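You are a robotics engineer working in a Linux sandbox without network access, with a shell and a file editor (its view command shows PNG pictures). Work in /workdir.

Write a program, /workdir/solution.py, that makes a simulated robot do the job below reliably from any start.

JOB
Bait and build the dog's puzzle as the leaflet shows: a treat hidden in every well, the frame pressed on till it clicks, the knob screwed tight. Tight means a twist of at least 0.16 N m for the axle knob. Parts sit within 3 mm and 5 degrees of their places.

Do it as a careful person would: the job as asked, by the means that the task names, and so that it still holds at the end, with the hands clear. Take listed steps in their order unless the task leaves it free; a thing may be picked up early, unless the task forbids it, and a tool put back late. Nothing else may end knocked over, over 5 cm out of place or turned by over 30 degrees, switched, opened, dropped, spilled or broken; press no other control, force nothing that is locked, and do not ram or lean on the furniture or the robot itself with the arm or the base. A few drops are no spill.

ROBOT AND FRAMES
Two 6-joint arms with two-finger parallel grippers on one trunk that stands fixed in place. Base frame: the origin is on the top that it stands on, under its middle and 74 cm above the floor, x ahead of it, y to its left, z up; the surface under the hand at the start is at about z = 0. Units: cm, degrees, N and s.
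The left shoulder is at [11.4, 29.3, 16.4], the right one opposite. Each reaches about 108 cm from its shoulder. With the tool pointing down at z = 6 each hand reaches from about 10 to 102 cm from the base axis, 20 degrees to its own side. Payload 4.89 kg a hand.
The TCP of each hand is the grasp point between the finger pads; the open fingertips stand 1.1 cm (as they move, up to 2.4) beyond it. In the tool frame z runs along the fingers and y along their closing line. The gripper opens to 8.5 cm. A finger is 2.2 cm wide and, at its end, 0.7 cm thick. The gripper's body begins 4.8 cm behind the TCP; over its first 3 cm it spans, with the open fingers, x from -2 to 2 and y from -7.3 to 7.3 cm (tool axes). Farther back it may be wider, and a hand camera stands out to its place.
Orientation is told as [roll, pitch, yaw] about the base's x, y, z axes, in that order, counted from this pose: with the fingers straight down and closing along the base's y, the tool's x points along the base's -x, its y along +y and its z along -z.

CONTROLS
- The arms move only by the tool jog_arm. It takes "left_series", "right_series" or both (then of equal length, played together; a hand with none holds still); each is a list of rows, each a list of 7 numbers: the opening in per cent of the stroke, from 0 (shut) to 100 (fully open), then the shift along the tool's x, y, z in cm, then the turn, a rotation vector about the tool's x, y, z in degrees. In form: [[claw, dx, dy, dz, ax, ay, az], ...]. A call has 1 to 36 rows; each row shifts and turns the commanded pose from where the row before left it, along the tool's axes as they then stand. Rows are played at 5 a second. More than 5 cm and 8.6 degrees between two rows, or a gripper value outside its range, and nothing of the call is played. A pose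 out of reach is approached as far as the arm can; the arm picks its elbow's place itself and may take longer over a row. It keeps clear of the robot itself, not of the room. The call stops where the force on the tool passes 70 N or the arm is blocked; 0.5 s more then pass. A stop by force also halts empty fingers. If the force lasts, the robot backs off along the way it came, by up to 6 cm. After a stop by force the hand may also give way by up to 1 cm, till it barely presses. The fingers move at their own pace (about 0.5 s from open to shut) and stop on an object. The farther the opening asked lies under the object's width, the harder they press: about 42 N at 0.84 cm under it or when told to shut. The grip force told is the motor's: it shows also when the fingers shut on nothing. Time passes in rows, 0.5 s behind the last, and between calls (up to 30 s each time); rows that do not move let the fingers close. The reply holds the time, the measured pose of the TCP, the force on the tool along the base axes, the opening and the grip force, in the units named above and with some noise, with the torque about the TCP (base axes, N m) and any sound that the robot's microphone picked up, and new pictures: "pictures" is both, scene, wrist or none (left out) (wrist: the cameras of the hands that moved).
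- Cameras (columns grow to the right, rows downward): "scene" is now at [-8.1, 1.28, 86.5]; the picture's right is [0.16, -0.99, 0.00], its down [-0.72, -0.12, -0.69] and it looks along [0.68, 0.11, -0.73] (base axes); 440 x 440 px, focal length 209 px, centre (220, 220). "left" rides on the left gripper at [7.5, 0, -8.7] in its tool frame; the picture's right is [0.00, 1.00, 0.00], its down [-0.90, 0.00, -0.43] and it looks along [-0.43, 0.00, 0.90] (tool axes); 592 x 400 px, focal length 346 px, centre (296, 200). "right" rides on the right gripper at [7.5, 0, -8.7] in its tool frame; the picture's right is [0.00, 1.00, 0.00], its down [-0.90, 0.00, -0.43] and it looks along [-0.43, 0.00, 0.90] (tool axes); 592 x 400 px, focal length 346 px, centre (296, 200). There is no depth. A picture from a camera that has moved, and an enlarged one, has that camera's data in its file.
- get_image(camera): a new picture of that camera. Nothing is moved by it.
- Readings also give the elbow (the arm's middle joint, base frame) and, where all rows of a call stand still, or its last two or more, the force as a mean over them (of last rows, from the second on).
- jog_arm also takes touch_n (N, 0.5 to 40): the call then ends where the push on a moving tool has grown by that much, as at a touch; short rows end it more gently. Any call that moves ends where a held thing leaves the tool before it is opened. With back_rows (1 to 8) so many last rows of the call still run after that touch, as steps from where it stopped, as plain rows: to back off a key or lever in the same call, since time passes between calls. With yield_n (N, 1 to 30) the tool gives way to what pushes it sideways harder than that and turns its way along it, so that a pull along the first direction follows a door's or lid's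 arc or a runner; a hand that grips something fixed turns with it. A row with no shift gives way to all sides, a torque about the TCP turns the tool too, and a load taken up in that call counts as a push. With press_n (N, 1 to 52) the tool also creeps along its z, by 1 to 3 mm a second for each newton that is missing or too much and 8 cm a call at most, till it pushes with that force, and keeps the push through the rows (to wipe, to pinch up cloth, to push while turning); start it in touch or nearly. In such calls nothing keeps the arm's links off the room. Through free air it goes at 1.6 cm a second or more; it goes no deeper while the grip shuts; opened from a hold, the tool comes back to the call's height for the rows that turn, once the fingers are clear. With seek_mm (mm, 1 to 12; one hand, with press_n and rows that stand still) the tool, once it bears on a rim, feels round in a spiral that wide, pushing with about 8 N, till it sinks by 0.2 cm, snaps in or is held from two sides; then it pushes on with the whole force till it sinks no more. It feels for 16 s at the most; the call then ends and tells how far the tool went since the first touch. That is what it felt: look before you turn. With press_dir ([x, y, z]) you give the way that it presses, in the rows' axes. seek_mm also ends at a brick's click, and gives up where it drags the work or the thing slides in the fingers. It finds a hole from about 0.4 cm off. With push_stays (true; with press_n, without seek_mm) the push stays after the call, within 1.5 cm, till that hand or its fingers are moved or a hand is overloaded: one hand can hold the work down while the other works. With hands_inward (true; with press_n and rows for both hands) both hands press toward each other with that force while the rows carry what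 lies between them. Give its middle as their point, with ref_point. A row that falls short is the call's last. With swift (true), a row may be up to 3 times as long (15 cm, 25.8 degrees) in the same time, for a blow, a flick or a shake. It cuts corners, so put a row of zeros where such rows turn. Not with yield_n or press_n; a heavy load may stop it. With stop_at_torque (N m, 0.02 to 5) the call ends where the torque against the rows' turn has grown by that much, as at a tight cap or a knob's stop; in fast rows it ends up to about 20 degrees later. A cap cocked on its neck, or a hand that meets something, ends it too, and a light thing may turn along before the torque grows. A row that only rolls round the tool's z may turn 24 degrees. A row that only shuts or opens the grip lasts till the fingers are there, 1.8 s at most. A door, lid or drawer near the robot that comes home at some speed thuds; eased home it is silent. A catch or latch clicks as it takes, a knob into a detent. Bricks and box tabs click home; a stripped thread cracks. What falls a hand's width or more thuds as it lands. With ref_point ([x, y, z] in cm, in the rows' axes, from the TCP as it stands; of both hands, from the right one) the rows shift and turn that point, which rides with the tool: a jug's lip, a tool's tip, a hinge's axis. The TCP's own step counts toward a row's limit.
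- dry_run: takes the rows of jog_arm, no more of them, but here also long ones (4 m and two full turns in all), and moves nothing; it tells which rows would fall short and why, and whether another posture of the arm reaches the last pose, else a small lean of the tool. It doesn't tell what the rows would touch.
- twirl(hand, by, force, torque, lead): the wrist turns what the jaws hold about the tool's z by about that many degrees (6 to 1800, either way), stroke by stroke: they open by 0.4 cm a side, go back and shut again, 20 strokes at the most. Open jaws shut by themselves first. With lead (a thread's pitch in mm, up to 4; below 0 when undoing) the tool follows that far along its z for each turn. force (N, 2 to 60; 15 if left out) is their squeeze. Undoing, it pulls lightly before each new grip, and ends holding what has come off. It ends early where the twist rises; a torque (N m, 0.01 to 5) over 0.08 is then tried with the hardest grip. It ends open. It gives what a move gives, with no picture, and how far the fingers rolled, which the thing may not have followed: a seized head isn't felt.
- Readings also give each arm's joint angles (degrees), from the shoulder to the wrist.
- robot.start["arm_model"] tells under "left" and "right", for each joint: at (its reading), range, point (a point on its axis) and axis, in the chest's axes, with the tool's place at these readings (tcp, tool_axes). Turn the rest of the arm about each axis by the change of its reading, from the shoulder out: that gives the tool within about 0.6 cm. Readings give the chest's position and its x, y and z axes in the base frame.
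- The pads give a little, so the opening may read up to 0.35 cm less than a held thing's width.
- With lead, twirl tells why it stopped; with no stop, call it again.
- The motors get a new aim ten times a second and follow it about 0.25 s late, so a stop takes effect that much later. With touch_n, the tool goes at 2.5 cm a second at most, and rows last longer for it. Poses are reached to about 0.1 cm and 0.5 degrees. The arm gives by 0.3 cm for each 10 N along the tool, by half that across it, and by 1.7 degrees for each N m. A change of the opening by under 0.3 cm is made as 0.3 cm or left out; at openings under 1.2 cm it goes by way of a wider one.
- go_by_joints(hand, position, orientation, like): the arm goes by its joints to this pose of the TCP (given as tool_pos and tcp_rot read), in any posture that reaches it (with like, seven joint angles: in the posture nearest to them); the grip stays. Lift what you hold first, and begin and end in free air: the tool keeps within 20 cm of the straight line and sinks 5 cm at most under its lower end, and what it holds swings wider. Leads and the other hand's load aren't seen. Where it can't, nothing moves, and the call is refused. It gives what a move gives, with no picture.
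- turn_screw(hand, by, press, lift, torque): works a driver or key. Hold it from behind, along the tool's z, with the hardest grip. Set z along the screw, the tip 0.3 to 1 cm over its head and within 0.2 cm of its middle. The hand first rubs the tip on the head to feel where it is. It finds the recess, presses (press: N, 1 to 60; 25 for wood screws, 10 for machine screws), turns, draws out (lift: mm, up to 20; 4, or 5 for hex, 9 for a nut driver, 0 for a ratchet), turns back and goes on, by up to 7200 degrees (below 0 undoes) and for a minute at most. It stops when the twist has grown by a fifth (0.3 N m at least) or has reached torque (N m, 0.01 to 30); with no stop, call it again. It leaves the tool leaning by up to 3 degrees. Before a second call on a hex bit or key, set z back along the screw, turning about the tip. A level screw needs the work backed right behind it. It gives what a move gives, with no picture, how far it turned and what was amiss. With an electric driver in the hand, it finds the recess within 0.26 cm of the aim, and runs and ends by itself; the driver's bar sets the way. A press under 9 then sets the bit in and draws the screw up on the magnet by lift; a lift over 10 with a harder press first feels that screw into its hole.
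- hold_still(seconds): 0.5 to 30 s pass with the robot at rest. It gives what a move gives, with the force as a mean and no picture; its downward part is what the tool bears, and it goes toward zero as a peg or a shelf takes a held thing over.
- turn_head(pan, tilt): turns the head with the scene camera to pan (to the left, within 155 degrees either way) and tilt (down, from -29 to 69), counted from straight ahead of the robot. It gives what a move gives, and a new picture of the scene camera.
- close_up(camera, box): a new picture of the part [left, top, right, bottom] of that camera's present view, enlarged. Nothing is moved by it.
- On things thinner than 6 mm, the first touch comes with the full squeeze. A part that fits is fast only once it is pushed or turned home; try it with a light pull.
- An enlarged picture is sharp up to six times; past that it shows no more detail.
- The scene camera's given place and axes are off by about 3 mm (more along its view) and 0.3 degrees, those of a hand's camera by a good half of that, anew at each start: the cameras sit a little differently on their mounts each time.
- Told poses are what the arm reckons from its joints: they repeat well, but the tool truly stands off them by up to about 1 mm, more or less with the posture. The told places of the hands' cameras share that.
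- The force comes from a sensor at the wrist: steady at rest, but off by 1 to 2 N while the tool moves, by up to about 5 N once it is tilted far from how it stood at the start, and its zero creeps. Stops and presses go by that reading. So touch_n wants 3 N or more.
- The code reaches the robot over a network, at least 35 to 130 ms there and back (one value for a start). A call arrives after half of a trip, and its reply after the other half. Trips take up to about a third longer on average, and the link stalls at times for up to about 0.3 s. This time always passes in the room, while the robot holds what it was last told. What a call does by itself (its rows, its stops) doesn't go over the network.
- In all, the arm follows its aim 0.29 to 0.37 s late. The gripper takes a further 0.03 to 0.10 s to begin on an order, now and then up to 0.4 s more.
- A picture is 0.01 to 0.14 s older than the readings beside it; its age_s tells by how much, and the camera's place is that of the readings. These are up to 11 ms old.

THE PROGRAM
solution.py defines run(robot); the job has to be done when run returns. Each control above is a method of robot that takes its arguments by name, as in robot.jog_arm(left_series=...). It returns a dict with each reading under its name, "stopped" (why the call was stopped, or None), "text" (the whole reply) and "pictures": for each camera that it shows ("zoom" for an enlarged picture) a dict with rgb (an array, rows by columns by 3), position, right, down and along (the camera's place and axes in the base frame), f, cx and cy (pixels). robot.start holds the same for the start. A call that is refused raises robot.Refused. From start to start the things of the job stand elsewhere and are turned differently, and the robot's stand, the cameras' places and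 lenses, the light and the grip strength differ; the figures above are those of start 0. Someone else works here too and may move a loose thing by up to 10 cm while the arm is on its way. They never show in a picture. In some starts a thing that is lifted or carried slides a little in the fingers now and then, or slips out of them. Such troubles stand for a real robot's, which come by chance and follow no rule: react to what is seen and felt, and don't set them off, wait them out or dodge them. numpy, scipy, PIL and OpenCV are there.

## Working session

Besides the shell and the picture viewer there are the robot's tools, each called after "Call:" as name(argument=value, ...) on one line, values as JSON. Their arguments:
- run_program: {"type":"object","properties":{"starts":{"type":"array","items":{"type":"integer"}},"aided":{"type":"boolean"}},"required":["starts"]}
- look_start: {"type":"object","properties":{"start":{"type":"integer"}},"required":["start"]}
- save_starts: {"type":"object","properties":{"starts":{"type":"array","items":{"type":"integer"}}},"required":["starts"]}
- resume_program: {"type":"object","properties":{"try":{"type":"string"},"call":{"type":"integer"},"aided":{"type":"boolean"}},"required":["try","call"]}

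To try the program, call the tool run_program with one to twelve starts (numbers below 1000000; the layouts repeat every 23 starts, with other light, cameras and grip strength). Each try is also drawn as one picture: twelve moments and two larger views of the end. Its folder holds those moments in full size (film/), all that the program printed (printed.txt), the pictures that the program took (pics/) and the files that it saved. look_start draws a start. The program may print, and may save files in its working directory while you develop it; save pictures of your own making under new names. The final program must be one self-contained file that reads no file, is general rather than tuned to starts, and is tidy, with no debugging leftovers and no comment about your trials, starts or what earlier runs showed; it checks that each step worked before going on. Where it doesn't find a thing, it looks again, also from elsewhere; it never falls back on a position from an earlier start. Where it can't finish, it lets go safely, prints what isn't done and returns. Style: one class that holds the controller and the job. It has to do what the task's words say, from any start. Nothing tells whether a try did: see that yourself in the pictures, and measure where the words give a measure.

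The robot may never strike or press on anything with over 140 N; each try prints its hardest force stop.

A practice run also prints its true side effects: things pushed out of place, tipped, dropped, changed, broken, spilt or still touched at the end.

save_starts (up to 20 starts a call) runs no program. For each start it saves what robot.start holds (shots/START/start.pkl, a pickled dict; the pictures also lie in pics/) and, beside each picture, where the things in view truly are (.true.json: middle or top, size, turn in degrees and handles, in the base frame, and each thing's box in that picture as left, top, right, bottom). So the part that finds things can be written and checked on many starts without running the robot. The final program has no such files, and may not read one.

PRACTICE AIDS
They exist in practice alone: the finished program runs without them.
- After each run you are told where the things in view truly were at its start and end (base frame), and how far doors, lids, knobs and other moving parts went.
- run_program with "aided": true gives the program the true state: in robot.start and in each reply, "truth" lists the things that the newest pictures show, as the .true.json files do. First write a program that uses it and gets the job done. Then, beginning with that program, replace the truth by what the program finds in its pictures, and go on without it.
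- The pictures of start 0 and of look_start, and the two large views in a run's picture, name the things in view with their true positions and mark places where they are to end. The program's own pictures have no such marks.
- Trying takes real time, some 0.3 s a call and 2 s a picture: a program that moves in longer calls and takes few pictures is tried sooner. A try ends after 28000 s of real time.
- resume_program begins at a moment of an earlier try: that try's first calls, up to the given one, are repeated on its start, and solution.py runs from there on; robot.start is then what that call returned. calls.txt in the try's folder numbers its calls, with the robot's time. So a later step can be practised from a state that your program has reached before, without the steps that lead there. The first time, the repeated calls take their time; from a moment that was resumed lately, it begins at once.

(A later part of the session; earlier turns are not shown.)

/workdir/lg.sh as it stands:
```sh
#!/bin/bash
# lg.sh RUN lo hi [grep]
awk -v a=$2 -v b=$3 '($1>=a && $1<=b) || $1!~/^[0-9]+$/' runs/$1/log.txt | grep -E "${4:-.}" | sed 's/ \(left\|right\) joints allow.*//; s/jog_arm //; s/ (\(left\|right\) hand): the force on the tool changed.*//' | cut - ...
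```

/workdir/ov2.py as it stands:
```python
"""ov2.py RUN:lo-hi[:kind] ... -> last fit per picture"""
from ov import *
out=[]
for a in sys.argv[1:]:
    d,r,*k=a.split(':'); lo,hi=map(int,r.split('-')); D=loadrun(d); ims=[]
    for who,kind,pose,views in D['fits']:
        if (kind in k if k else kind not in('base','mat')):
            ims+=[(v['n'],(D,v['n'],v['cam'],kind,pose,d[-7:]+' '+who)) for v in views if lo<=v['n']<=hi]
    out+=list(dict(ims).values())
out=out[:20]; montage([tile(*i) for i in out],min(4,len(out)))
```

Call:
run_program(starts=[300,301,302,303,304,305], aided=true)

```text
start 300: the program ran to its end; ended at 2273 s after 1631 calls; force stops 0; side effects: none; picture: runs/028_start300/film.png
truly, at the start (base frame, cm): swivel cup middle [42.1, -35.1, 2.0], turned -104.0 degrees; swivel cup middle [43.8, -27.5, 2.0], turned 90.0 degrees; swivel lid middle [45.7, -18.5, 1.5], turned 66.0 degrees; spacer ring middle [46.3, -42.1, 0.4], turned 106.0 degrees; lock pin middle [55.5, -20.5, 5.1], turned 90.0 degrees; puzzle slider middle [49.7, 28.6, 2.4], turned -151.0 degrees; puzzle slider middle [36.8, 28.3, 2.4], turned 37.0 degrees; hiding cone middle [34.9, 8.9, 3.0], turned 95.0 degrees; hiding cone middle [37.6, 35.9, 3.3], turned -58.0 degrees; hiding cone middle [43.0, 43.8, 3.3], turned -169.0 degrees; round dog treat middle [49.2, 47.2, 1.3], turned 180.0 degrees; round dog treat middle [57.5, 29.0, 1.6], turned 90.0 degrees; round dog treat middle [57.2, 35.0, 1.6], turned 90.0 degrees; round dog treat middle [58.4, 46.5, 1.3], turned 173.0 degrees; round dog treat middle [63.8, 29.3, 1.6], turned 90.0 degrees; round dog treat middle [69.8, 43.4, 1.6], turned -71.0 degrees
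truly, at the end (base frame, cm): swivel cup middle [48.4, -6.1, 4.2], turned 88.0 degrees; swivel cup middle [48.5, -6.1, 6.2], turned 88.0 degrees; swivel lid middle [48.5, -6.1, 7.7], turned 89.0 degrees; spacer ring middle [44.7, -6.0, 8.6], turned 92.0 degrees; lock pin middle [48.2, -6.1, 6.3], turned 73.0 degrees; puzzle slider middle [44.8, 3.0, 4.6], turned 90.0 degrees; puzzle slider middle [54.8, 2.9, 4.6], turned 90.0 degrees; hiding cone middle [55.7, 11.1, 4.8], turned -159.0 degrees; hiding cone middle [37.6, 35.9, 3.3], turned -58.0 degrees; hiding cone middle [43.0, 43.8, 3.3], turned -169.0 degrees; round dog treat middle [49.2, 47.2, 1.3], turned 180.0 degrees; round dog treat middle [57.2, 35.0, 1.6], turned 90.0 degrees; round dog treat middle [35.0, 43.8, 1.1], turned 115.0 degrees; round dog treat middle [58.4, 46.6, 1.2], turned 172.0 degrees; round dog treat middle [51.5, -6.1, 6.4], turned 57.0 degrees; axle knob middle [44.6, -6.0, 10.2], turned 123.0 degrees

start 301: the program ran to its end; ended at 2070 s after 1402 calls; force stops 0; side effects: none; picture: runs/028_start301/film.png
truly, at the start (base frame, cm): swivel cup middle [40.3, -42.1, 2.0], turned 81.0 degrees; swivel cup middle [43.8, -32.5, 2.0], turned 90.0 degrees; swivel lid middle [43.8, -24.5, 1.5], turned 90.0 degrees; spacer ring middle [55.7, -44.9, 1.4], turned -2.0 degrees; lock pin middle [55.5, -25.5, 5.1], turned 90.0 degrees; puzzle slider middle [49.5, 22.0, 2.4], turned 90.0 degrees; puzzle slider middle [42.4, 35.1, 2.4], turned 124.0 degrees; hiding cone middle [36.1, 11.5, 3.3], turned 135.0 degrees; hiding cone middle [37.5, 22.2, 3.3], turned 35.0 degrees; hiding cone middle [34.6, 37.4, 2.9], turned -94.0 degrees; round dog treat middle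 [57.8, 18.0, 1.6], turned 90.0 degrees; round dog treat middle [48.9, 30.5, 1.6], turned -19.0 degrees; round dog treat middle [50.8, 37.0, 1.6], turned -60.0 degrees; round dog treat middle [57.8, 36.0, 1.6], turned 90.0 degrees; round dog treat middle [70.3, 41.9, 1.1], turned 15.0 degrees; round dog treat middle [36.2, 30.8, 1.6], turned -167.0 degrees
truly, at the end (base frame, cm): swivel cup middle [48.1, -11.1, 4.2], turned 88.0 degrees; swivel cup middle [48.1, -11.1, 6.2], turned 89.0 degrees; swivel lid middle [48.1, -11.1, 7.7], turned 89.0 degrees; spacer ring middle [44.3, -11.0, 8.6], turned -4.0 degrees; lock pin middle [47.8, -11.1, 6.3], turned 105.0 degrees; puzzle slider middle [44.6, -2.0, 4.6], turned 89.0 degrees; puzzle slider middle [54.6, -2.2, 4.6], turned 88.0 degrees; hiding cone middle [33.0, 14.8, 1.7], turned 19.0 degrees; hiding cone middle [55.6, 6.0, 4.8], turned 19.0 degrees; hiding cone middle [34.5, 37.4, 2.9], turned -94.0 degrees; round dog treat middle [56.9, 17.8, 1.6], turned 79.0 degrees; round dog treat middle [50.8, -11.0, 6.4], turned -50.0 degrees; round dog treat middle [36.2, 30.8, 1.6], turned -167.0 degrees; axle knob middle [44.3, -11.0, 10.2], turned -59.0 degrees; slider frame middle [49.7, -2.1, 4.4], turned 89.0 degrees; dog puzzle leaflet middle [19.6, 1.0, 13.3], turned 83.0 degrees

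start 302: the program ran to its end; ended at 4081 s after 3206 calls; force stops 0; side effects: none; picture: runs/028_start302/film.png
truly, at the start (base frame, cm): swivel cup middle [46.8, -37.6, 1.5], turned 110.0 degrees; swivel cup middle [42.1, -22.3, 2.0], turned 105.0 degrees; swivel lid middle [43.8, -14.5, 1.5], turned 90.0 degrees; spacer ring middle [62.0, -34.4, 1.4], turned 87.0 degrees; lock pin middle [55.5, -15.5, 5.1], turned 90.0 degrees; puzzle slider middle [34.4, 34.9, 2.0], turned -175.0 degrees; puzzle slider middle [51.2, 47.6, 2.4], turned 81.0 degrees; hiding cone middle [34.7, 21.3, 2.9], turned 72.0 degrees; hiding cone middle [41.0, 37.2, 3.3], turned 90.0 degrees; hiding cone middle [42.5, 43.6, 3.3], turned -24.0 degrees; round dog treat middle [48.3, 29.8, 1.6], turned -86.0 degrees; round dog treat middle [51.5, 36.3, 1.6], turned 79.0 degrees; round dog treat middle [49.3, 41.9, 1.6], turned 117.0 degrees; round dog treat middle [57.8, 46.0, 1.6], turned 90.0 degrees; round dog treat middle [69.9, 29.4, 1.6], turned 4.0 degrees; round dog treat middle [63.8, 34.3, 1.6], turned 90.0 degrees
truly, at the end (base frame, cm): swivel cup middle [48.4, -1.1, 4.2], turned 87.0 degrees; swivel cup middle [48.4, -1.1, 6.2], turned -93.0 degrees; swivel lid middle [54.1, -12.2, 1.5], turned 129.0 degrees; spacer ring middle [44.6, -0.9, 7.6], turned 42.0 degrees; lock pin middle [48.1, -1.1, 5.9], turned -111.0 degrees; puzzle slider middle [45.2, 8.0, 4.6], turned 87.0 degrees; puzzle slider middle [55.2, 7.6, 4.6], turned 87.0 degrees; hiding cone middle [56.3, 15.7, 4.8], turned 149.0 degrees; hiding cone middle [42.8, 35.5, 3.3], turned 102.0 degrees; hiding cone middle [42.5, 43.6, 3.3], turned -24.0 degrees; round dog treat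 middle [51.2, -1.1, 7.8], turned 67.0 degrees; round dog treat middle [49.3, 41.9, 1.6], turned 117.0 degrees; round dog treat middle [57.8, 46.0, 1.6], turned 90.0 degrees; round dog treat middle [69.9, 29.4, 1.6], turned 4.0 degrees; round dog treat middle [63.8, 34.3, 1.6], turned 90.0 degrees; axle knob middle [44.6, -1.0, 10.2], turned 170.0 degrees
gave up the treat doesn't sit in its place
gave up there is no room to take the lid
gave up the ring doesn't sit in its place

start 303: the program ran to its end; ended at 4288 s after 2937 calls; force stops 0; side effects: none; picture: runs/028_start303/film.png
truly, at the start (base frame, cm): swivel cup middle [46.8, -28.7, 2.0], turned -89.0 degrees; swivel cup middle [38.8, -17.5, 2.0], turned 90.0 degrees; swivel lid middle [38.8, -9.5, 1.5], turned 90.0 degrees; spacer ring middle [34.3, -23.8, 1.4], turned 47.0 degrees; lock pin middle [50.5, -10.5, 5.1], turned 90.0 degrees; puzzle slider middle [28.8, 44.2, 2.0], turned -132.0 degrees; puzzle slider middle [44.5, 46.5, 2.4], turned 90.0 degrees; hiding cone middle [36.0, 34.0, 3.3], turned 90.0 degrees; hiding cone middle [41.7, 40.4, 3.3], turned -178.0 degrees; hiding cone middle [29.7, 52.6, 3.0], turned -151.0 degrees; round dog treat middle [48.0, 33.6, 1.6], turned -167.0 degrees; round dog treat middle [52.5, 39.0, 1.6], turned 90.0 degrees; round dog treat middle [43.5, 52.8, 1.6], turned -132.0 degrees; round dog treat middle [58.1, 12.5, 1.6], turned -6.0 degrees; round dog treat middle [58.8, 39.3, 1.6], turned 90.0 degrees; round dog treat middle [63.8, 53.0, 1.6], turned -18.0 degrees
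truly, at the end (base frame, cm): swivel cup middle [43.5, 4.0, 4.2], turned 89.0 degrees; swivel cup middle [45.2, -21.8, 2.0], turned -120.0 degrees; swivel lid middle [43.5, 3.9, 5.7], turned 89.0 degrees; spacer ring middle [39.7, 4.0, 6.6], turned -67.0 degrees; lock pin middle [43.2, 4.0, 5.9], turned -110.0 degrees; puzzle slider middle [50.0, 13.0, 4.6], turned -90.0 degrees; puzzle slider middle [39.9, 13.0, 4.6], turned 90.0 degrees; hiding cone middle [41.6, 31.2, 3.3], turned 90.0 degrees; hiding cone middle [50.7, 21.2, 4.8], turned 169.0 degrees; hiding cone middle [29.7, 52.6, 2.9], turned -152.0 degrees; round dog treat middle [46.6, 3.8, 4.4], turned -166.0 degrees; round dog treat middle [52.5, 39.0, 1.6], turned 90.0 degrees; round dog treat middle [43.5, 52.8, 1.6], turned -132.0 degrees; round dog treat middle [52.8, 51.0, 1.6], turned 90.0 degrees; round dog treat middle [47.2, 38.3, 1.6], turned 53.0 degrees; axle knob middle [39.7, 4.0, 10.2], turned 23.0 degrees
gave up the yellow cup is askew in the fingers
gave up something is in the way of the treat
gave up the ring doesn't sit in its place

start 304: the program ran to its end; ended at 2343 s after 1598 calls; force stops 0; side effects: none; picture: runs/028_start304/film.png
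truly, at the start (base frame, cm): swivel cup middle [47.3, -32.7, 2.0], turned -140.0 degrees; swivel cup middle [43.8, -22.5, 2.0], turned 90.0 degrees; swivel lid middle [39.7, -15.3, 1.5], turned 80.0 degrees; spacer ring middle [60.1, -35.6, 1.1], turned 17.0 degrees; lock pin middle [55.5, -15.5, 5.1], turned 90.0 degrees; puzzle slider middle [51.1, 36.7, 2.4], turned -12.0 degrees; puzzle slider middle [49.0, 46.7, 2.4], turned -40.0 degrees; hiding cone middle [43.4, 31.4, 3.3], turned -124.0 degrees; hiding cone middle [39.1, 47.4, 3.3], turned -74.0 degrees; hiding cone middle [33.6, 35.3, 2.8], turned -161.0 degrees; round dog treat middle [60.4, 28.3, 1.6], turned -29.0 degrees; round dog treat middle [56.4, 48.6, 1.6], turned -128.0 degrees; round dog treat middle [57.2, 40.0, 1.6], turned 90.0 degrees; round dog treat middle [61.6, 48.5, 1.6], turned 156.0 degrees; round dog treat middle [51.8, 29.1, 1.6], turned -100.0 degrees; round dog treat middle [63.8, 34.3, 1.6], turned 90.0 degrees
truly, at the end (base frame, cm): swivel cup middle [48.4, -1.1, 4.2], turned 89.0 degrees; swivel cup middle [48.4, -1.0, 6.2], turned 89.0 degrees; swivel lid middle [48.4, -1.0, 7.7], turned 89.0 degrees; spacer ring middle [44.7, -0.9, 8.6], turned 38.0 degrees; lock pin middle [48.1, -1.0, 6.3], turned 177.0 degrees; puzzle slider middle [44.9, 8.0, 4.6], turned -90.0 degrees; puzzle slider middle [54.8, 8.0, 4.6], turned -91.0 degrees; hiding cone middle [55.8, 16.2, 4.8], turned -56.0 degrees; hiding cone middle [39.1, 47.4, 3.3], turned -74.0 degrees; hiding cone middle [43.0, 36.0, 3.3], turned -163.0 degrees; round dog treat middle [56.4, 48.6, 1.6], turned -128.0 degrees; round dog treat middle [57.2, 40.0, 1.6], turned 90.0 degrees; round dog treat middle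 [61.6, 48.5, 1.6], turned 156.0 degrees; round dog treat middle [63.8, 34.3, 1.6], turned 90.0 degrees; round dog treat middle [67.6, 48.7, 1.6], turned -134.0 degrees; round dog treat middle [35.1, 41.6, 1.1], turned 153.0 degrees

start 305: the program ran to its end; ended at 2085 s after 1422 calls; force stops 0; side effects: none; picture: runs/028_start305/film.png
truly, at the start (base frame, cm): swivel cup middle [38.6, -47.5, 1.7], turned -170.0 degrees; swivel cup middle [43.8, -32.5, 2.0], turned 90.0 degrees; swivel lid middle [43.8, -24.5, 1.5], turned 90.0 degrees; spacer ring middle [63.1, -44.0, 1.4], turned -103.0 degrees; lock pin middle [55.5, -25.5, 5.1], turned 90.0 degrees; puzzle slider middle [47.8, 22.0, 2.4], turned -161.0 degrees; puzzle slider middle [50.3, 29.8, 2.4], turned -124.0 degrees; hiding cone middle [41.0, 19.0, 3.3], turned 90.0 degrees; hiding cone middle [33.6, 27.5, 2.8], turned -127.0 degrees; hiding cone middle [37.5, 35.1, 3.3], turned -55.0 degrees; round dog treat middle [51.0, 15.7, 1.6], turned 48.0 degrees; round dog treat middle [48.0, 36.8, 1.6], turned 78.0 degrees; round dog treat middle [57.2, 30.0, 1.6], turned 90.0 degrees; round dog treat middle [59.0, 38.8, 1.6], turned -68.0 degrees; round dog treat middle [59.1, 17.9, 1.6], turned -28.0 degrees; round dog treat middle [63.8, 24.3, 1.6], turned 90.0 degrees
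truly, at the end (base frame, cm): swivel cup middle [48.4, -11.1, 4.2], turned 89.0 degrees; swivel cup middle [48.4, -11.1, 6.2], turned 89.0 degrees; swivel lid middle [48.4, -11.1, 7.7], turned 89.0 degrees; spacer ring middle [44.6, -11.0, 8.6], turned -146.0 degrees; lock pin middle [48.1, -11.1, 6.3], turned 115.0 degrees; puzzle slider middle [44.8, -2.0, 4.6], turned 89.0 degrees; puzzle slider middle [55.0, -2.1, 4.6], turned -91.0 degrees; hiding cone middle [55.7, 6.1, 4.8], turned 71.0 degrees; hiding cone middle [33.6, 27.5, 2.7], turned -127.0 degrees; hiding cone middle [37.5, 35.1, 3.3], turned -55.0 degrees; round dog treat middle [48.0, 36.8, 1.6], turned 78.0 degrees; round dog treat middle [57.2, 30.0, 1.6], turned 90.0 degrees; round dog treat middle [51.4, -11.0, 6.4], turned -40.0 degrees; round dog treat middle [63.8, 24.3, 1.6], turned 90.0 degrees; round dog treat middle [69.4, 39.5, 1.6], turned 41.0 degrees; round dog treat middle [64.1, 36.3, 1.6], turned 90.0 degrees
```

```bash
cd /workdir; for r in 300 301 302 303 304 305; do echo "--- $r"; grep -E "STEP !!|push\(" runs/028_start$r/log.txt | sed -E 's/^ *([0-9]+) +[0-9.]+ +/\1 /; s/STEP !! //; s/Setback\(.//; s/ (from|in) the fingers..//; s/push\(.*/PUSH/; s/TEST DROP ([a-z ]+) f=([0-9.]+).*/\n DROP \1 \2/; s/the //g' | grep -v "has slipped" | tr '\n' ';' | sed 's/; DROP/\n DROP/g' | cut -c1-600; echo; done
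```

```text
--- 300
92 
 DROP treat 0.62;177 
 DROP slider 0.44;314 
 DROP frame 0.52;398 cone is askew;421 
 DROP cone 0.46;466 cone is askew;557 orange cup is askew;622 yellow cup isn't where it was");643 
 DROP yellow cup 0.71;684 PUSH;684 there is no room to take yellow cup');721 PUSH;721 there is no room to take yellow cup');758 PUSH;758 there is no room to take yellow cup');795 PUSH;795 there is no room to take yellow cup');832 PUSH;832 there is no room to take yellow cup');984 
 DROP lid 0.56;1077 
 DROP ring 0.55;1167 knob is askew;1190 
 DROP knob 0.81;1290 
 DROP pin 0.59;1346 pin is askew;1396 pin is askew;1533 pin is askew;

--- 301
82 
 DROP treat 0.44;132 treat is askew;216 
 DROP slider 0.79;309 slider isn't where it was");393 
 DROP frame 0.48;422 PUSH;422 there is no room to take frame');452 frame is askew;531 
 DROP cone 0.20;630 orange cup is askew;701 
 DROP yellow cup 0.63;742 PUSH;742 there is no room to take yellow cup');786 yellow cup is askew;930 
 DROP lid 0.58;976 lid is askew;1060 
 DROP ring 0.65;1149 
 DROP knob 0.82;1186 PUSH;1186 there is no room to take knob');1206 knob is askew;1299 
 DROP pin 0.54;

--- 302
97 
 DROP treat 0.54;186 slider is askew;210 
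 DROP slider 0.35;347 
 DROP frame 0.24;376 PUSH;376 there is no room to take frame');409 frame is askew;485 cone is askew;508 
 DROP cone 0.48;550 PUSH;550 there is no room to take cone');583 cone is askew;714 
 DROP yellow cup 0.75;768 yellow cup is askew;899 treat doesn't sit in its place");970 treat doesn't sit in its place");1042 treat doesn't sit in its place");1110 treat doesn't sit in its place");1182 treat doesn't sit in its place");1254 treat doesn't sit in its place");1326 treat doesn't sit in its place");1394 treat doesn't sit in its place");1463 treat doesn't sit in its place");1536 treat doesn't sit in its place");1604 treat doesn't sit in its place");1674 treat doesn't sit in its place");1674 GAVE UP treat doesn't sit in its place");1693 
 DROP lid 0.59;1734 PUSH;1734 there is no room to take lid');1771 PUSH;1771 there is no room to take lid');1808 PUSH;1808 there is no room to take lid');1845 PUSH;1845 there is no room to take lid');1882 PUSH;1882 there is no room to take lid');1922 something is in way of lid');1962 something is in way of lid');1999 PUSH;1999 there is no room to take lid');2039 something is in way of lid');2076 PUSH;2076 there is no room to take lid');2113 PUSH;2113 there is no room to take lid');2113 GAVE UP there is no room to take lid');2130 
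 DROP ring 0.83;2213 ring doesn't sit in its place");2281 ring doesn't sit in its place");2325 ring is askew;2390 ring doesn't sit in its place");2460 ring doesn't sit in its place");2503 ring is askew;2568 ring doesn't sit in its place");2638 ring doesn't sit in its place");2707 ring doesn't sit in its place");2775 ring doesn't sit in its place");2844 ring doesn't sit in its place");2844 GAVE UP ring doesn't sit in its place");2869 
 DROP knob 0.34;2898 PUSH;2898 there is no room to take knob');2995 
 DROP pin 0.60;3060 pin is askew;3109 pin is askew;

--- 303
95 
 DROP treat 0.45;180 
 DROP slider 0.92;286 slider is askew;365 
 DROP frame 0.50;439 cone isn't where it was");456 
 DROP cone 0.70;596 
 DROP yellow cup 0.46;645 PUSH;645 there is no room to take yellow cup');673 PUSH;673 there is no room to take yellow cup');701 PUSH;701 there is no room to take yellow cup');729 PUSH;729 there is no room to take yellow cup');767 PUSH;767 there is no room to take yellow cup');795 PUSH;795 there is no room to take yellow cup');823 PUSH;823 there is no room to take yellow cup');851 PUSH;851 there is no room to take yellow cup');879 PUSH;879 there is no room to take yellow cup');912 yellow cup is askew;962 yellow cup is askew;962 GAVE UP yellow cup is askew;1031 treat doesn't sit in its place");1
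 DROP lid 0.46;1559 PUSH;1559 there is no room to take lid');1596 PUSH;1596 there is no room to take lid');1633 PUSH;1633 there is no room to take lid');1670 PUSH;1670 there is no room to take lid');1707 PUSH;1707 there is no room to take lid');1778 lid doesn't sit in its place");1868 
 DROP ring 0.94;1914 ring is askew;1979 ring doesn't sit in its place");2046 ring doesn't sit in its place");2114 ring doesn't sit in its place");2183 ring doesn't sit in its place");2252 ring doesn't sit in its place");2320 ring doesn't sit in its place");2388 ring doesn't sit in its place");2456 ring doesn't sit in its place");2524 ring doesn't sit in its place");2592 ring doesn't sit in its place");2592 GAVE UP ring doesn't sit in its place");2614 
 DROP knob 0.56;2662 PUSH;2662 there is no room to take knob');2682 knob is askew;2772 
 DROP pin 0.76;2839 pin is askew;

--- 304
95 
 DROP treat 0.52;178 
 DROP slider 0.40;315 
 DROP frame 0.53;430 
 DROP cone 0.61;505 cone is askew;544 cone is askew;636 orange cup is askew;707 
 DROP yellow cup 0.74;752 yellow cup is askew;791 yellow cup is askew;947 
 DROP lid 0.59;997 PUSH;997 there is no room to take lid');1025 PUSH;1025 there is no room to take lid');1053 PUSH;1053 there is no room to take lid');1136 ring is askew;1159 
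 DROP ring 0.41;1208 ring is askew;1292 
 DROP knob 0.62;1374 knob is askew;1400 knob is askew;1486 
 DROP pin 0.57;

--- 305
97 
 DROP treat 0.96;124 
 DROP slider 0.40;165 PUSH;165 there is no room to take slider');307 
 DROP frame 0.89;342 frame is askew;416 
 DROP cone 0.74;564 
 DROP yellow cup 0.75;610 yellow cup is askew;758 
 DROP lid 0.20;799 PUSH;799 there is no room to take lid');889 
 DROP ring 0.84;930 PUSH;930 there is no room to take ring');974 ring is askew;1054 
 DROP knob 0.84;1096 knob is askew;1123 knob is askew;1211 
 DROP pin 0.92;1275 pin is askew;1326 pin is askew;
```

```bash
cd /workdir && cat tr.py; W=190 ./lg.sh 028_start300 643 870 "measure|push|touch_n|plan_grip|dry" | cut -c1-190 | head -40; echo; W=190 ./lg.sh 028_start302 1693 2000 "measure|push|touch_n|plan_grip" | head -40; python3 ov2.py 028_start300:670-682 028_start300:745-756 028_start302:1720-1730 028_start302:1905-1920 028_start303:630-642 028_start303:1545-1556
```

```text
"""tr.py RUN name lo hi: truth history"""
from ov import *
D=loadrun(sys.argv[1]); last=None
for n,r in D['replies'].items():
    if int(sys.argv[3])<=n<=int(sys.argv[4]):
        t=[(t['centre'],t['yaw'],t['tilt']) for t in r[2].get('truth') or [] if sys.argv[2] in t['name']]
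        if t and t!=last: print(n,r[0],t); last=t
 679  842.7   measure((yellow cup <47.42 -13.85 1.56 y-6.0 t2.2> 0.61)) -> (yellow cup <47.64 -13.92 1.07 y-6.2 t0.0> 0.76)  cpu14.5
 679  842.7  plan_grip(yellow cup) -> None  cpu2.1
 682  862.2   * {'touch_n': 4} pos[41.24, -13.55, 4.4] rot[0.1, -0.1, -0.1] F[0.6, -1.0, 1.1] T[0.13, 0.11, 0.0] w0.0 g38.9 
 683  865.1   * {'touch_n': 4} pos[44.74, -13.47, 4.21] rot[0.1, -0.1, -0.1] F[-0.2, -0.8, 0.8] T[0.08, 0.0, 0.01] w0.0 g38.8 
 684  869.2  push(<41.21 -13.59 4.32 y0.0 t0.0> <44.71 -13.59 4.32 y0.0 t0.0>) -> None 
 716  892.7   measure((yellow cup <50.83 -13.98 1.10 y-7.4 t0.7> 0.76)) -> (yellow cup <50.90 -13.96 1.04 y-7.4 t0.1> 0.79)  cpu15.0
 716  892.7  plan_grip(yellow cup) -> None  cpu2.8
 719  913.6   * {'touch_n': 4} pos[44.49, -13.48, 4.4] rot[0.0, 0.3, 0.1] F[-0.1, -0.8, 1.2] T[0.11, -0.01, -0.01] w0.0 g41.2 
 720  916.3   * {'touch_n': 4} pos[47.46, -15.32, 4.3] rot[0.0, -0.1, 0.1] F[0.3, 0.0, 0.8] T[-0.02, 0.06, -0.01] w0.0 g41.1 
 721  920.4  push(<44.48 -13.55 4.29 y-0.0 t0.0> <47.51 -15.30 4.29 y-0.0 t0.0>) -> None 
 753  944.0   measure((yellow cup <53.39 -14.14 1.12 y-3.7 t1.0> 0.78)) -> (yellow cup <53.45 -14.15 1.01 y-3.6 t0.0> 0.79)  cpu14.7
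 753  944.0  plan_grip(yellow cup) -> None  cpu2.5
 756  964.4   * {'touch_n': 4} pos[60.3, -13.38, 4.12] rot[0.1, -0.1, 15.2] F[0.4, -0.8, -0.1] T[0.11, 0.07, 0.01] w0.0 g41.0 
 757  967.2   * {'touch_n': 4} pos[57.9, -15.91, 4.13] rot[0.2, -0.2, 15.2] F[0.9, -0.8, 0.9] T[0.09, 0.15, -0.01] w0.0 g41.1 
 758  971.3  push(<60.36 -13.41 4.16 y15.0 t0.0> <57.88 -15.88 4.16 y15.0 t0.0>) -> None 
 790  995.6   measure((yellow cup <51.09 -14.69 1.16 y-17.5 t1.3> 0.75)) -> (yellow cup <51.13 -14.73 1.01 y-17.6 t0.1> 0.75)  cpu17.7
 790  995.6  plan_grip(yellow cup) -> None  cpu3.2
 793 1020.0   * {'touch_n': 4} pos[57.88, -14.7, 4.23] rot[0.2, -0.2, 14.8] F[-0.1, -0.8, 0.4] T[0.1, 0.01, 0.02] w0.0 g36.0 
 794 1022.9   * {'touch_n': 4} pos[56.11, -16.45, 4.28] rot[0.4, 0.2, 15.4] F[0.2, -1.2, 0.8] T[0.13, 0.04, 0.02] w0.0 g35.4 stopped in row 10
 795 1026.5  push(<57.89 -14.69 4.20 y15.0 t0.0> <55.41 -17.17 4.20 y15.0 t0.0>) -> None 
 827 1049.9   measure((yellow cup <49.49 -15.02 1.16 y-26.9 t0.8> 0.66)) -> (yellow cup <49.52 -15.02 1.05 y-26.9 t0.0> 0.70)  cpu15.3
 827 1049.9  plan_grip(yellow cup) -> None  cpu3.8
 830 1072.5   * {'touch_n': 4} pos[55.14, -13.97, 4.21] rot[0.0, -0.1, 45.2] F[0.2, -1.4, 0.7] T[0.2, 0.07, 0.02] w0.0 g37.1 
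 831 1075.3   * {'touch_n': 4} pos[54.29, -16.95, 4.34] rot[0.1, 0.0, 44.7] F[0.0, -0.4, 0.2] T[0.05, 0.01, 0.0] w0.0 g37.2 stopped in row 12
 832 1079.5  push(<55.10 -13.84 4.30 y45.0 t0.0> <54.20 -17.22 4.30 y45.0 t0.0>) -> None 
 864 1103.1   measure((yellow cup <48.32 -16.62 0.92 y-33.3 t1.9> 0.40)) -> (yellow cup <48.67 -16.08 1.04 y-45.5 t0.1> 0.76)  cpu16.0
 866 1103.1  plan_grip(yellow cup) -> (<48.67 -16.08 1.04 y-45.5 t0.1> <-1.00 0.00 3.39 y0.0 t0.0> 4.05 4.75)  cpu3.1

1729 2060.3   measure((lid <46.82 -6.97 0.66 y7.9 t5.6> 0.45)) -> (lid <46.13 -7.75 3.21 y-173.0 t52.2> 0.86)  cpu13.4
1729 2060.3  plan_grip(lid) -> None  cpu3.6
1732 2080.4   * {'touch_n': 4} pos[52.88, -5.5, 5.81] rot[-0.2, 0.2, 30.0] F[-0.8, -1.0, -1.1] T[0.15, -0.09, 0.02] w0.0 g32.4 
1733 2083.1   * {'touch_n': 4} pos[51.1, -8.62, 5.77] rot[0.3, -0.1, 30.0] F[0.2, -0.6, -1.2] T[0.13, 0.07, 0.01] w0.0 g32.5 
1734 2087.4  push(<52.83 -5.54 5.83 y30.0 t0.0> <51.08 -8.57 5.83 y30.0 t0.0>) -> None 
1766 2112.5   measure((lid <44.90 -8.37 2.90 y-172.8 t36.9> 0.87)) -> (lid <44.90 -8.35 2.98 y-172.9 t37.1> 0.87)  cpu15.6
1766 2112.5  plan_grip(lid) -> None  cpu4.5
1769 2136.2   * {'touch_n': 4} pos[38.59, -7.61, 4.46] rot[0.2, 0.1, -15.2] F[-0.3, -0.6, -0.8] T[0.12, -0.04, 0.01] w0.0 g37.1 
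1770 2138.9   * {'touch_n': 4} pos[41.04, -10.15, 4.62] rot[-0.1, 0.0, -14.8] F[-0.8, -0.3, -1.2] T[0.05, -0.09, -0.01] w0.0 g37.3 
1771 2143.2  push(<38.56 -7.62 4.52 y-15.0 t0.0> <41.04 -10.09 4.52 y-15.0 t0.0>) -> None 
1803 2168.8   measure((lid <46.93 -9.11 2.05 y-177.2 t0.4> 0.86)) -> (lid <46.92 -9.09 1.02 y2.8 t0.0> 0.88)  cpu16.5
1803 2168.8  plan_grip(lid) -> None  cpu3.2
1806 2192.3   * {'touch_n': 4} pos[40.58, -10.04, 3.64] rot[-0.1, -0.1, 14.8] F[0.2, -0.4, -0.8] T[0.05, 0.04, -0.01] w0.0 g34.9 
1807 2195.2   * {'touch_n': 4} pos[43.87, -10.83, 3.59] rot[0.0, 0.0, 15.3] F[-0.9, -0.8, -1.2] T[0.11, -0.11, 0.01] w0.0 g35.1 
1808 2199.6  push(<40.59 -10.03 3.65 y15.0 t0.0> <43.97 -10.93 3.65 y15.0 t0.0>) -> None 
1840 2224.5   measure((lid <49.79 -9.13 1.04 y3.9 t0.7> 0.87)) -> (lid <49.81 -9.15 1.97 y-176.0 t0.7> 0.86)  cpu16.0
1840 2224.5  plan_grip(lid) -> None  cpu3.7
1843 2248.1   * {'touch_n': 4} pos[43.51, -8.56, 3.72] rot[0.1, -0.4, -15.1] F[0.0, -1.0, -1.0] T[0.16, 0.0, 0.01] w0.0 g32.5 
1844 2251.0   * {'touch_n': 4} pos[45.91, -10.95, 3.68] rot[0.1, 0.0, -14.7] F[-0.1, -0.6, -0.4] T[0.09, 0.02, 0.02] w0.0 g32.7 
1845 2255.3  push(<43.50 -8.56 3.67 y-15.0 t0.0> <45.97 -11.03 3.67 y-15.0 t0.0>) -> None 
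1877 2280.7   measure((lid <52.05 -9.87 1.99 y-162.1 t0.5> 0.87)) -> (lid <52.07 -9.88 0.97 y17.9 t0.1> 0.82)  cpu15.0
1877 2280.7  plan_grip(lid) -> None  cpu2.2
1880 2301.3   * {'touch_n': 4} pos[45.8, -10.89, 3.66] rot[-0.1, -0.1, 0.2] F[-0.2, -0.1, -0.9] T[0.04, -0.01, 0.02] w0.0 g35.3 
1881 2304.3   * {'touch_n': 4} pos[48.77, -12.72, 3.66] rot[-0.1, -0.1, 0.2] F[-0.1, -0.4, -0.9] T[0.06, 0.02, -0.01] w0.0 g35.8 
1882 2308.6  push(<45.78 -10.92 3.65 y-0.0 t0.0> <48.81 -12.67 3.65 y-0.0 t0.0>) -> None 
1914 2333.3   measure((lid <54.50 -10.51 1.05 y29.1 t0.0> 0.90)) -> (lid <54.55 -10.49 0.96 y29.0 t0.1> 0.82)  cpu16.4
1915 2333.3  plan_grip(lid) -> (<54.55 -10.49 0.96 y29.0 t0.1> <-0.49 0.00 2.57 y0.0 t30.0> 4.05 4.75)  cpu2.3
1921 2356.8  * {'touch_n': 5} pos[54.24, -10.57, 3.94] rot[-0.3, 29.8, 28.9] F[-3.1, 0.0, -2.8] T[0.08, 0.04, -0.07] w4.76 g0.0 stopped in row 8
1954 2385.2   measure((lid <54.55 -10.51 0.96 y29.3 t0.7> 0.83)) -> (lid <54.52 -10.51 1.00 y29.1 t0.0> 0.87)  cpu14.5
1955 2385.2  plan_grip(lid) -> (<54.52 -10.51 1.00 y29.1 t0.0> <-1.69 0.00 2.49 y0.0 t40.0> 4.05 4.75)  cpu2.1
1961 2407.2  * {'touch_n': 5} pos[52.24, -11.79, 4.55] rot[0.0, -40.1, 29.0] F[0.6, 0.2, 0.4] T[0.0, 0.13, -0.01] w4.8 g0.3 stopped in row 6
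1994 2435.7   measure((lid <54.51 -10.50 1.07 y29.1 t0.1> 0.85)) -> (lid <54.51 -10.51 1.07 y29.1 t0.0> 0.88)  cpu14.2
1994 2435.7  plan_grip(lid) -> None  cpu2.5
1997 2456.3   * {'touch_n': 4} pos[48.61, -11.48, 3.74] rot[-0.1, 0.1, -15.1] F[0.1, -0.5, -0.8] T[0.09, 0.02, 0.01] w0.0 g32.9 
1998 2459.3   * {'touch_n': 4} pos[50.61, -13.63, 3.73] rot[0.0, 0.1, -15.0] F[-1.1, 0.0, -1.2] T[0.08, 0.02, 0.02] w0.0 g33.0 stopped in row 12
1999 2463.6  push(<48.59 -11.49 3.78 y-15.0 t0.0> <51.07 -13.97 3.78 y-15.0 t0.0>) -> None 
```

View /workdir/pics/z1.png

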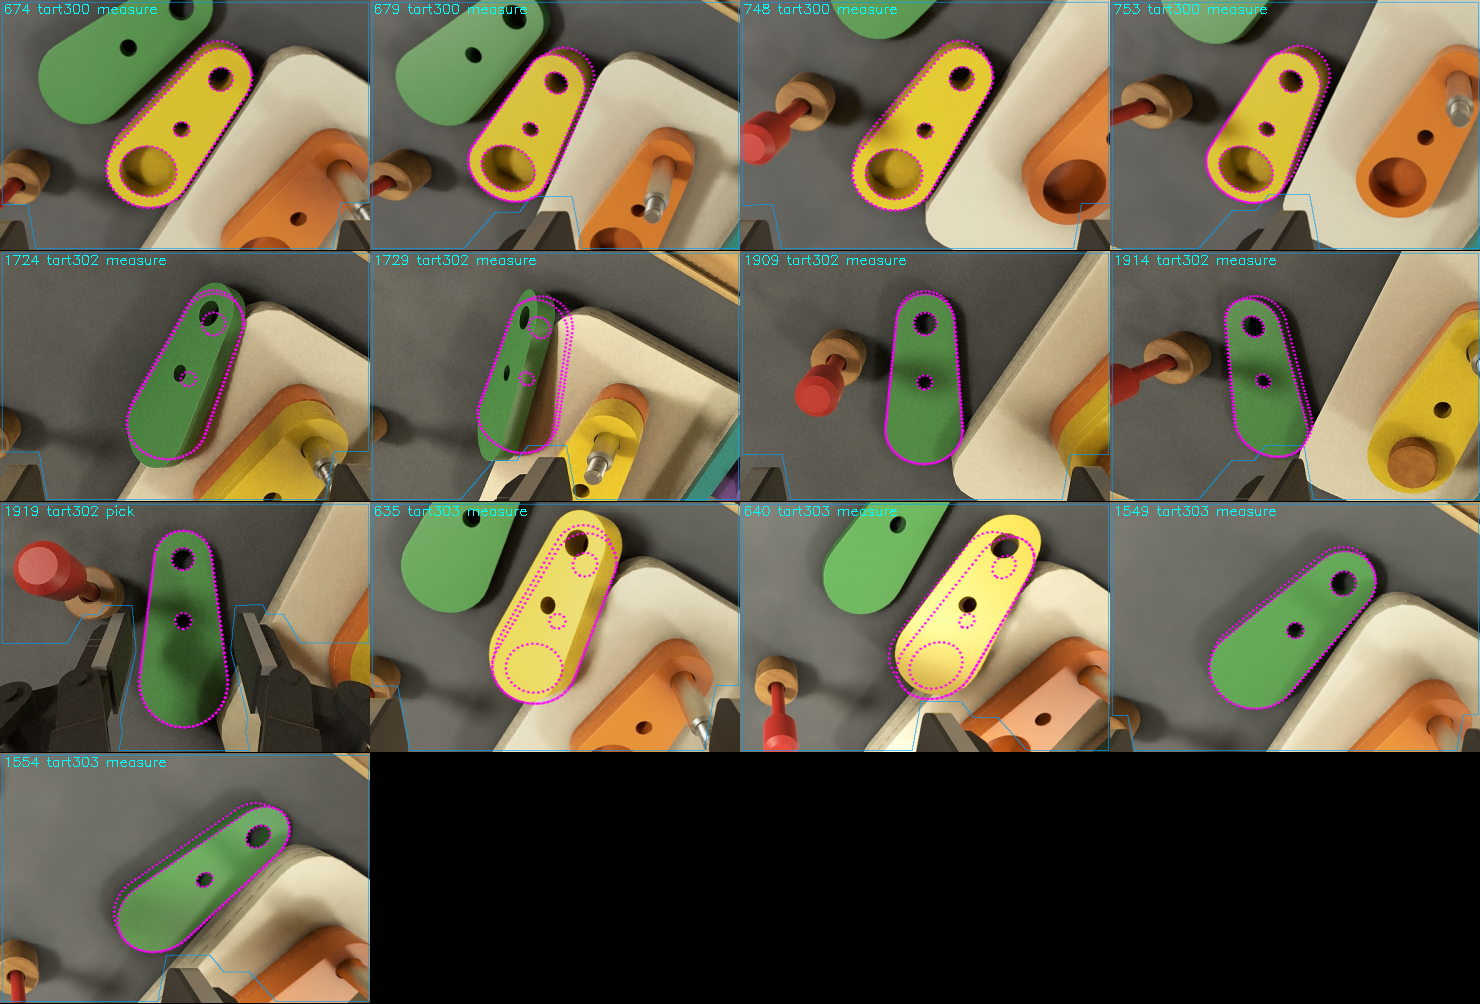

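```bash
cd /workdir && W=200 ./lg.sh 028_start302 745 835 "best_fit\(yellow|measure|free_place|plan_grip|inspect|trace|touch_n" | sed 's/yellow cup//g'; python3 tr.py 028_start302 "swivel cup" 714 830 | cut -c1-150 | awk 'NR%4==0' | head -20; echo; W=200 ./lg.sh 028_start303 596 970 "measure|free_place|plan_grip|push" | sed 's/yellow cup//g'
```

```text
 754  968.3   best_fit(  (V754)) -> ( <47.82 -11.02 1.01 y-6.4 t0.0> 0.39) 
 759  973.1   best_fit(  (V754 V759)) -> ( <47.91 -11.56 1.77 y-6.2 t22.6> 0.81)  cpu2.4
 759  973.1   best_fit(  (V754 V759)) -> ( <47.91 -11.56 1.77 y-6.2 t22.6> 0.81) 
 759  973.1   best_fit(  (V754 V759)) -> ( <47.50 -13.02 4.34 y167.4 t99.5> 0.39)  cpu1.9
 759  973.1   best_fit(  (V754 V759)) -> ( <47.89 -10.79 3.62 y173.7 t22.6> 0.93)  cpu1.8
 759  973.1   best_fit(  (V754 V759)) -> ( <47.89 -10.79 3.62 y173.7 t22.6> 0.93)  cpu2.0
 759  973.1   best_fit(  (V754 V759)) -> ( <47.79 -10.58 2.10 y-2.9 t38.0> 0.40)  cpu2.0
 759  973.1   best_fit(  (V754 V759)) -> ( <47.91 -11.56 1.77 y-6.2 t22.6> 0.81)  cpu2.0
 759  973.1   best_fit(  (V754 V759)) -> ( <47.93 -10.96 0.93 y-172.8 t0.0> 0.29) 
 759  973.1  measure(( <49.07 -11.32 1.00 y-0.0 t0.0> 0.65)) -> ( <47.89 -10.79 3.62 y173.7 t22.6> 0.93)  cpu14.7
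 760  973.1  plan_grip() -> (<47.89 -10.79 3.62 y173.7 t22.6> <3.23 0.00 -0.75 y0.0 t15.0> 4.84 5.54) 
 766  996.9  * {'touch_n': 5} pos[51.07, -10.87, 4.47] rot[22.9, -10.9, 168.4] F[-1.3, -0.9, -0.6] T[0.08, -0.14, 0.03] w5.52 g0.1 
 769 1002.1  free_place() -> <46.67 -21.96 9.77 y0.4 t55.0> 
 772 1010.4  * {'touch_n': 4} pos[46.7, -22.03, 9.77] rot[-0.4, 54.8, 0.1] F[-1.8, -1.2, -4.0] T[0.09, 0.2, -0.06] w4.8 g41.0 
 780 1022.0   best_fit(  (V780)) -> ( <47.32 -1.10 5.20 y-0.4 t0.1> 0.30) 
 780 1022.0  inspect( <-1.70 -8.96 2.00 y0.0 t0.0> 0) -> ( <47.32 -1.10 5.20 y-0.4 t0.1> 0.00) 
 786 1025.9   best_fit(  (V786)) -> ( <48.31 -1.66 5.21 y0.1 t0.1> 0.31) 
 786 1025.9  inspect( <-1.70 -8.96 2.00 y0.0 t0.0> 7) -> ( <48.31 -1.66 5.21 y0.1 t0.1> 0.00) 
 792 1030.2   best_fit(  (V792)) -> ( <46.71 -21.49 1.00 y-173.2 t0.0> 0.23) 
 797 1035.1   best_fit(  (V792 V797)) -> ( <46.74 -20.93 2.78 y24.0 t60.6> 0.18)  cpu3.0
 797 1035.1   best_fit(  (V792 V797)) -> ( <46.61 -20.95 3.38 y31.1 t65.1> 0.19) 
 797 1035.1   best_fit(  (V792 V797)) -> ( <46.73 -23.10 4.98 y161.1 t93.8> 0.19)  cpu2.0
 797 1035.1   best_fit(  (V792 V797)) -> ( <46.98 -22.68 3.88 y11.7 t61.3> 0.19)  cpu1.9
 797 1035.1   best_fit(  (V792 V797)) -> ( <46.99 -22.62 3.82 y11.7 t61.1> 0.18) 
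 797 1035.1   best_fit(  (V792 V797)) -> ( <42.35 -21.76 4.12 y171.0 t55.0> 0.30)  cpu8.5
 797 1035.1   best_fit(  (V792 V797)) -> ( <42.27 -21.76 6.04 y169.4 t83.6> 0.26)  cpu6.9
 797 1035.1   best_fit(  (V792 V797)) -> ( <45.33 -22.61 3.41 y172.6 t13.2> 0.25)  cpu5.6
 797 1035.1   best_fit(  (V792 V797)) -> ( <41.90 -21.56 6.18 y157.1 t90.0> 0.32)  cpu1.8
 797 1035.1   best_fit(  (V792 V797)) -> ( <42.93 -21.37 6.34 y-71.5 t77.3> 0.34)  cpu2.3
 797 1035.1   best_fit(  (V792 V797)) -> ( <42.63 -21.93 6.69 y-166.8 t40.2> 0.37)  cpu1.6
 797 1035.1   best_fit(  (V792 V797)) -> ( <41.85 -22.61 0.99 y-174.6 t0.0> 0.91) 
 797 1035.1  measure(( <47.07 -21.99 6.48 y-0.0 t110.0> 1.00)) -> ( <41.85 -22.61 0.99 y-174.6 t0.0> 0.91)  cpu37.2
 798 1035.1  plan_grip() -> (<41.85 -22.61 0.99 y-174.6 t0.0> <-1.00 0.00 2.59 y180.0 t0.0> 4.05 5.55) 
 804 1070.6  * {'touch_n': 5} pos[42.8, -22.48, 3.65] rot[-0.1, -0.3, 5.5] F[-0.8, -0.5, -0.7] T[0.09, -0.11, 0.02] w5.6 g0.1 
 811 1083.4   best_fit(  (V811)) -> ( <48.48 -1.01 11.87 y-0.4 t0.5> 0.74) 
 818 1092.0  * {'touch_n': 6, 'yield_n': 2} pos[47.28, -0.98, 7.87] rot[0.0, 0.9, -179.8] F[-0.7, -0.2, -0.8] T[0.06, -0.12, 0.03] w4.05 g41.3 
 829 1117.1 * {'touch_n': 5} pos[51.81, -0.97, 6.53] rot[-0.1, -0.2, 0.4] F[0.1, 0.0, -0.5] T[0.0, 0.0, 0.03] w7.52 g0.1 
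768 jog_arm [([48.6, -1.0, 4.2], 90.0, 0), ([48.1, -11.2, 5.7], -97.0, 157)]
773 jog_arm [([48.6, -1.0, 4.2], 90.0, 0), ([41.5, -22.6, 2.0], 96.0, 180)]
809 jog_arm [([48.6, -1.0, 4.2], 90.0, 0), ([48.8, -1.0, 13.0], -90.0, 180)]
816 jog_arm [([48.6, -1.0, 4.2], 90.0, 0), ([48.7, -0.9, 12.0], -90.0, 179)]

 640  839.9  measure(( <41.65 -2.61 1.00 y0.0 t0.0> 0.61)) -> ( <40.09 -3.98 3.78 y-173.0 t36.4> 0.80)  cpu15.5
 640  839.9  plan_grip() -> None 
 645  867.5  push(<33.67 -3.65 4.83 y-0.0 t0.0> <36.70 -5.40 4.83 y-0.0 t0.0>) -> None 
 668  885.9  measure(( <40.09 -3.98 3.78 y-173.0 t36.4> 0.80)) -> ( <42.84 -4.45 3.70 y-173.3 t31.0> 0.79)  cpu36.9
 668  885.9  plan_grip() -> None  cpu2.0
 673  927.0  push(<49.74 -4.87 5.53 y-15.0 t0.0> <46.36 -5.77 5.53 y-15.0 t0.0>) -> None 
 696  945.4  measure(( <44.65 -3.27 1.00 y0.0 t0.0> 0.63)) -> ( <39.95 -4.50 3.78 y-173.2 t30.7> 0.82)  cpu38.2
 696  945.4  plan_grip() -> None  cpu1.9
 701  986.8  push(<33.85 -2.62 4.53 y-30.0 t0.0> <35.60 -5.65 4.53 y-30.0 t0.0>) -> None 
 724 1006.2  measure(( <42.65 -4.61 1.00 y15.0 t0.0> 0.69)) -> ( <41.85 -4.74 3.01 y-165.0 t0.7> 0.72)  cpu15.0
 724 1006.2  plan_grip() -> None 
 729 1033.3  push(<35.61 -4.86 4.14 y-15.0 t0.0> <38.99 -5.76 4.14 y-15.0 t0.0>) -> None 
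 752 1052.0  measure(( <41.85 -4.74 3.01 y-165.0 t0.7> 0.72)) -> ( <41.80 -2.89 4.34 y179.1 t61.2> 0.30)  cpu36.2
 762 1090.4  measure(( <45.65 -4.60 1.00 y15.0 t0.0> 0.70)) -> ( <44.98 -4.94 2.98 y-160.4 t0.5> 0.70)  cpu13.8
 762 1090.4  plan_grip() -> None 
 767 1117.0  push(<39.59 -4.04 4.14 y-45.0 t0.0> <42.97 -4.94 4.14 y-45.0 t0.0>) -> None 
 790 1136.2  measure(( <47.32 -5.27 1.00 y30.0 t0.0> 0.69)) -> ( <46.80 -5.67 2.99 y-145.5 t0.4> 0.81)  cpu15.2
 790 1136.2  plan_grip() -> None 
 795 1164.0  push(<42.17 -5.22 3.97 y-45.0 t0.0> <45.55 -6.13 3.97 y-45.0 t0.0>) -> None 
 818 1183.4  measure(( <49.65 -6.27 1.00 y45.0 t0.0> 0.68)) -> ( <48.88 -7.02 2.96 y-134.2 t0.7> 0.86)  cpu19.7
 818 1183.4  plan_grip() -> None 
 823 1214.3  push(<43.98 -7.87 3.97 y-30.0 t0.0> <47.48 -7.87 3.97 y-30.0 t0.0>) -> None 
 846 1234.0  measure(( <49.65 -5.94 1.00 y45.0 t0.0> 0.69)) -> ( <49.10 -6.83 2.95 y-125.7 t0.8> 0.84)  cpu18.7
 846 1234.0  plan_grip() -> None 
 851 1263.5  push(<46.43 -4.62 4.10 y-30.0 t0.0> <49.93 -4.62 4.10 y-30.0 t0.0>) -> None 
 874 1282.9  measure(( <50.32 -6.27 1.00 y45.0 t0.0> 0.70)) -> ( <49.63 -6.82 2.96 y-134.4 t0.8> 0.78)  cpu15.4
 874 1282.9  plan_grip() -> None 
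 879 1309.8  push(<55.60 -3.56 4.12 y15.0 t0.0> <53.12 -6.04 4.12 y15.0 t0.0>) -> None 
 902 1328.7  measure(( <47.65 -7.94 1.00 y45.0 t0.0> 0.69)) -> ( <47.33 -8.28 2.99 y-130.1 t0.8> 0.76)  cpu16.1
 904 1328.7  plan_grip() -> (<47.33 -8.28 2.99 y-130.1 t0.8> <4.12 0.00 -0.45 y0.0 t30.0> 4.84 5.54) 
 913 1360.1  free_place() -> <48.18 -18.87 10.40 y-30.7 t55.0> 
 942 1396.6  measure(( <47.99 -18.94 6.25 y-30.0 t94.7> 1.00)) -> ( <43.68 -21.55 7.18 y-178.2 t68.8> 0.42)  cpu37.5
 953 1435.8  measure(( <45.00 -24.61 1.00 y-120.0 t0.0> 0.75)) -> ( <45.80 -24.46 2.95 y-111.0 t89.9> 0.87)  cpu17.2
 954 1435.8  plan_grip() -> (<45.80 -24.46 2.95 y-111.0 t89.9> <0.51 1.58 1.00 y-0.0 t90.0> 2.00 3.50) 
 964 1463.9  free_place() -> <45.25 -21.30 4.57 y-29.7 t55.0> 
```

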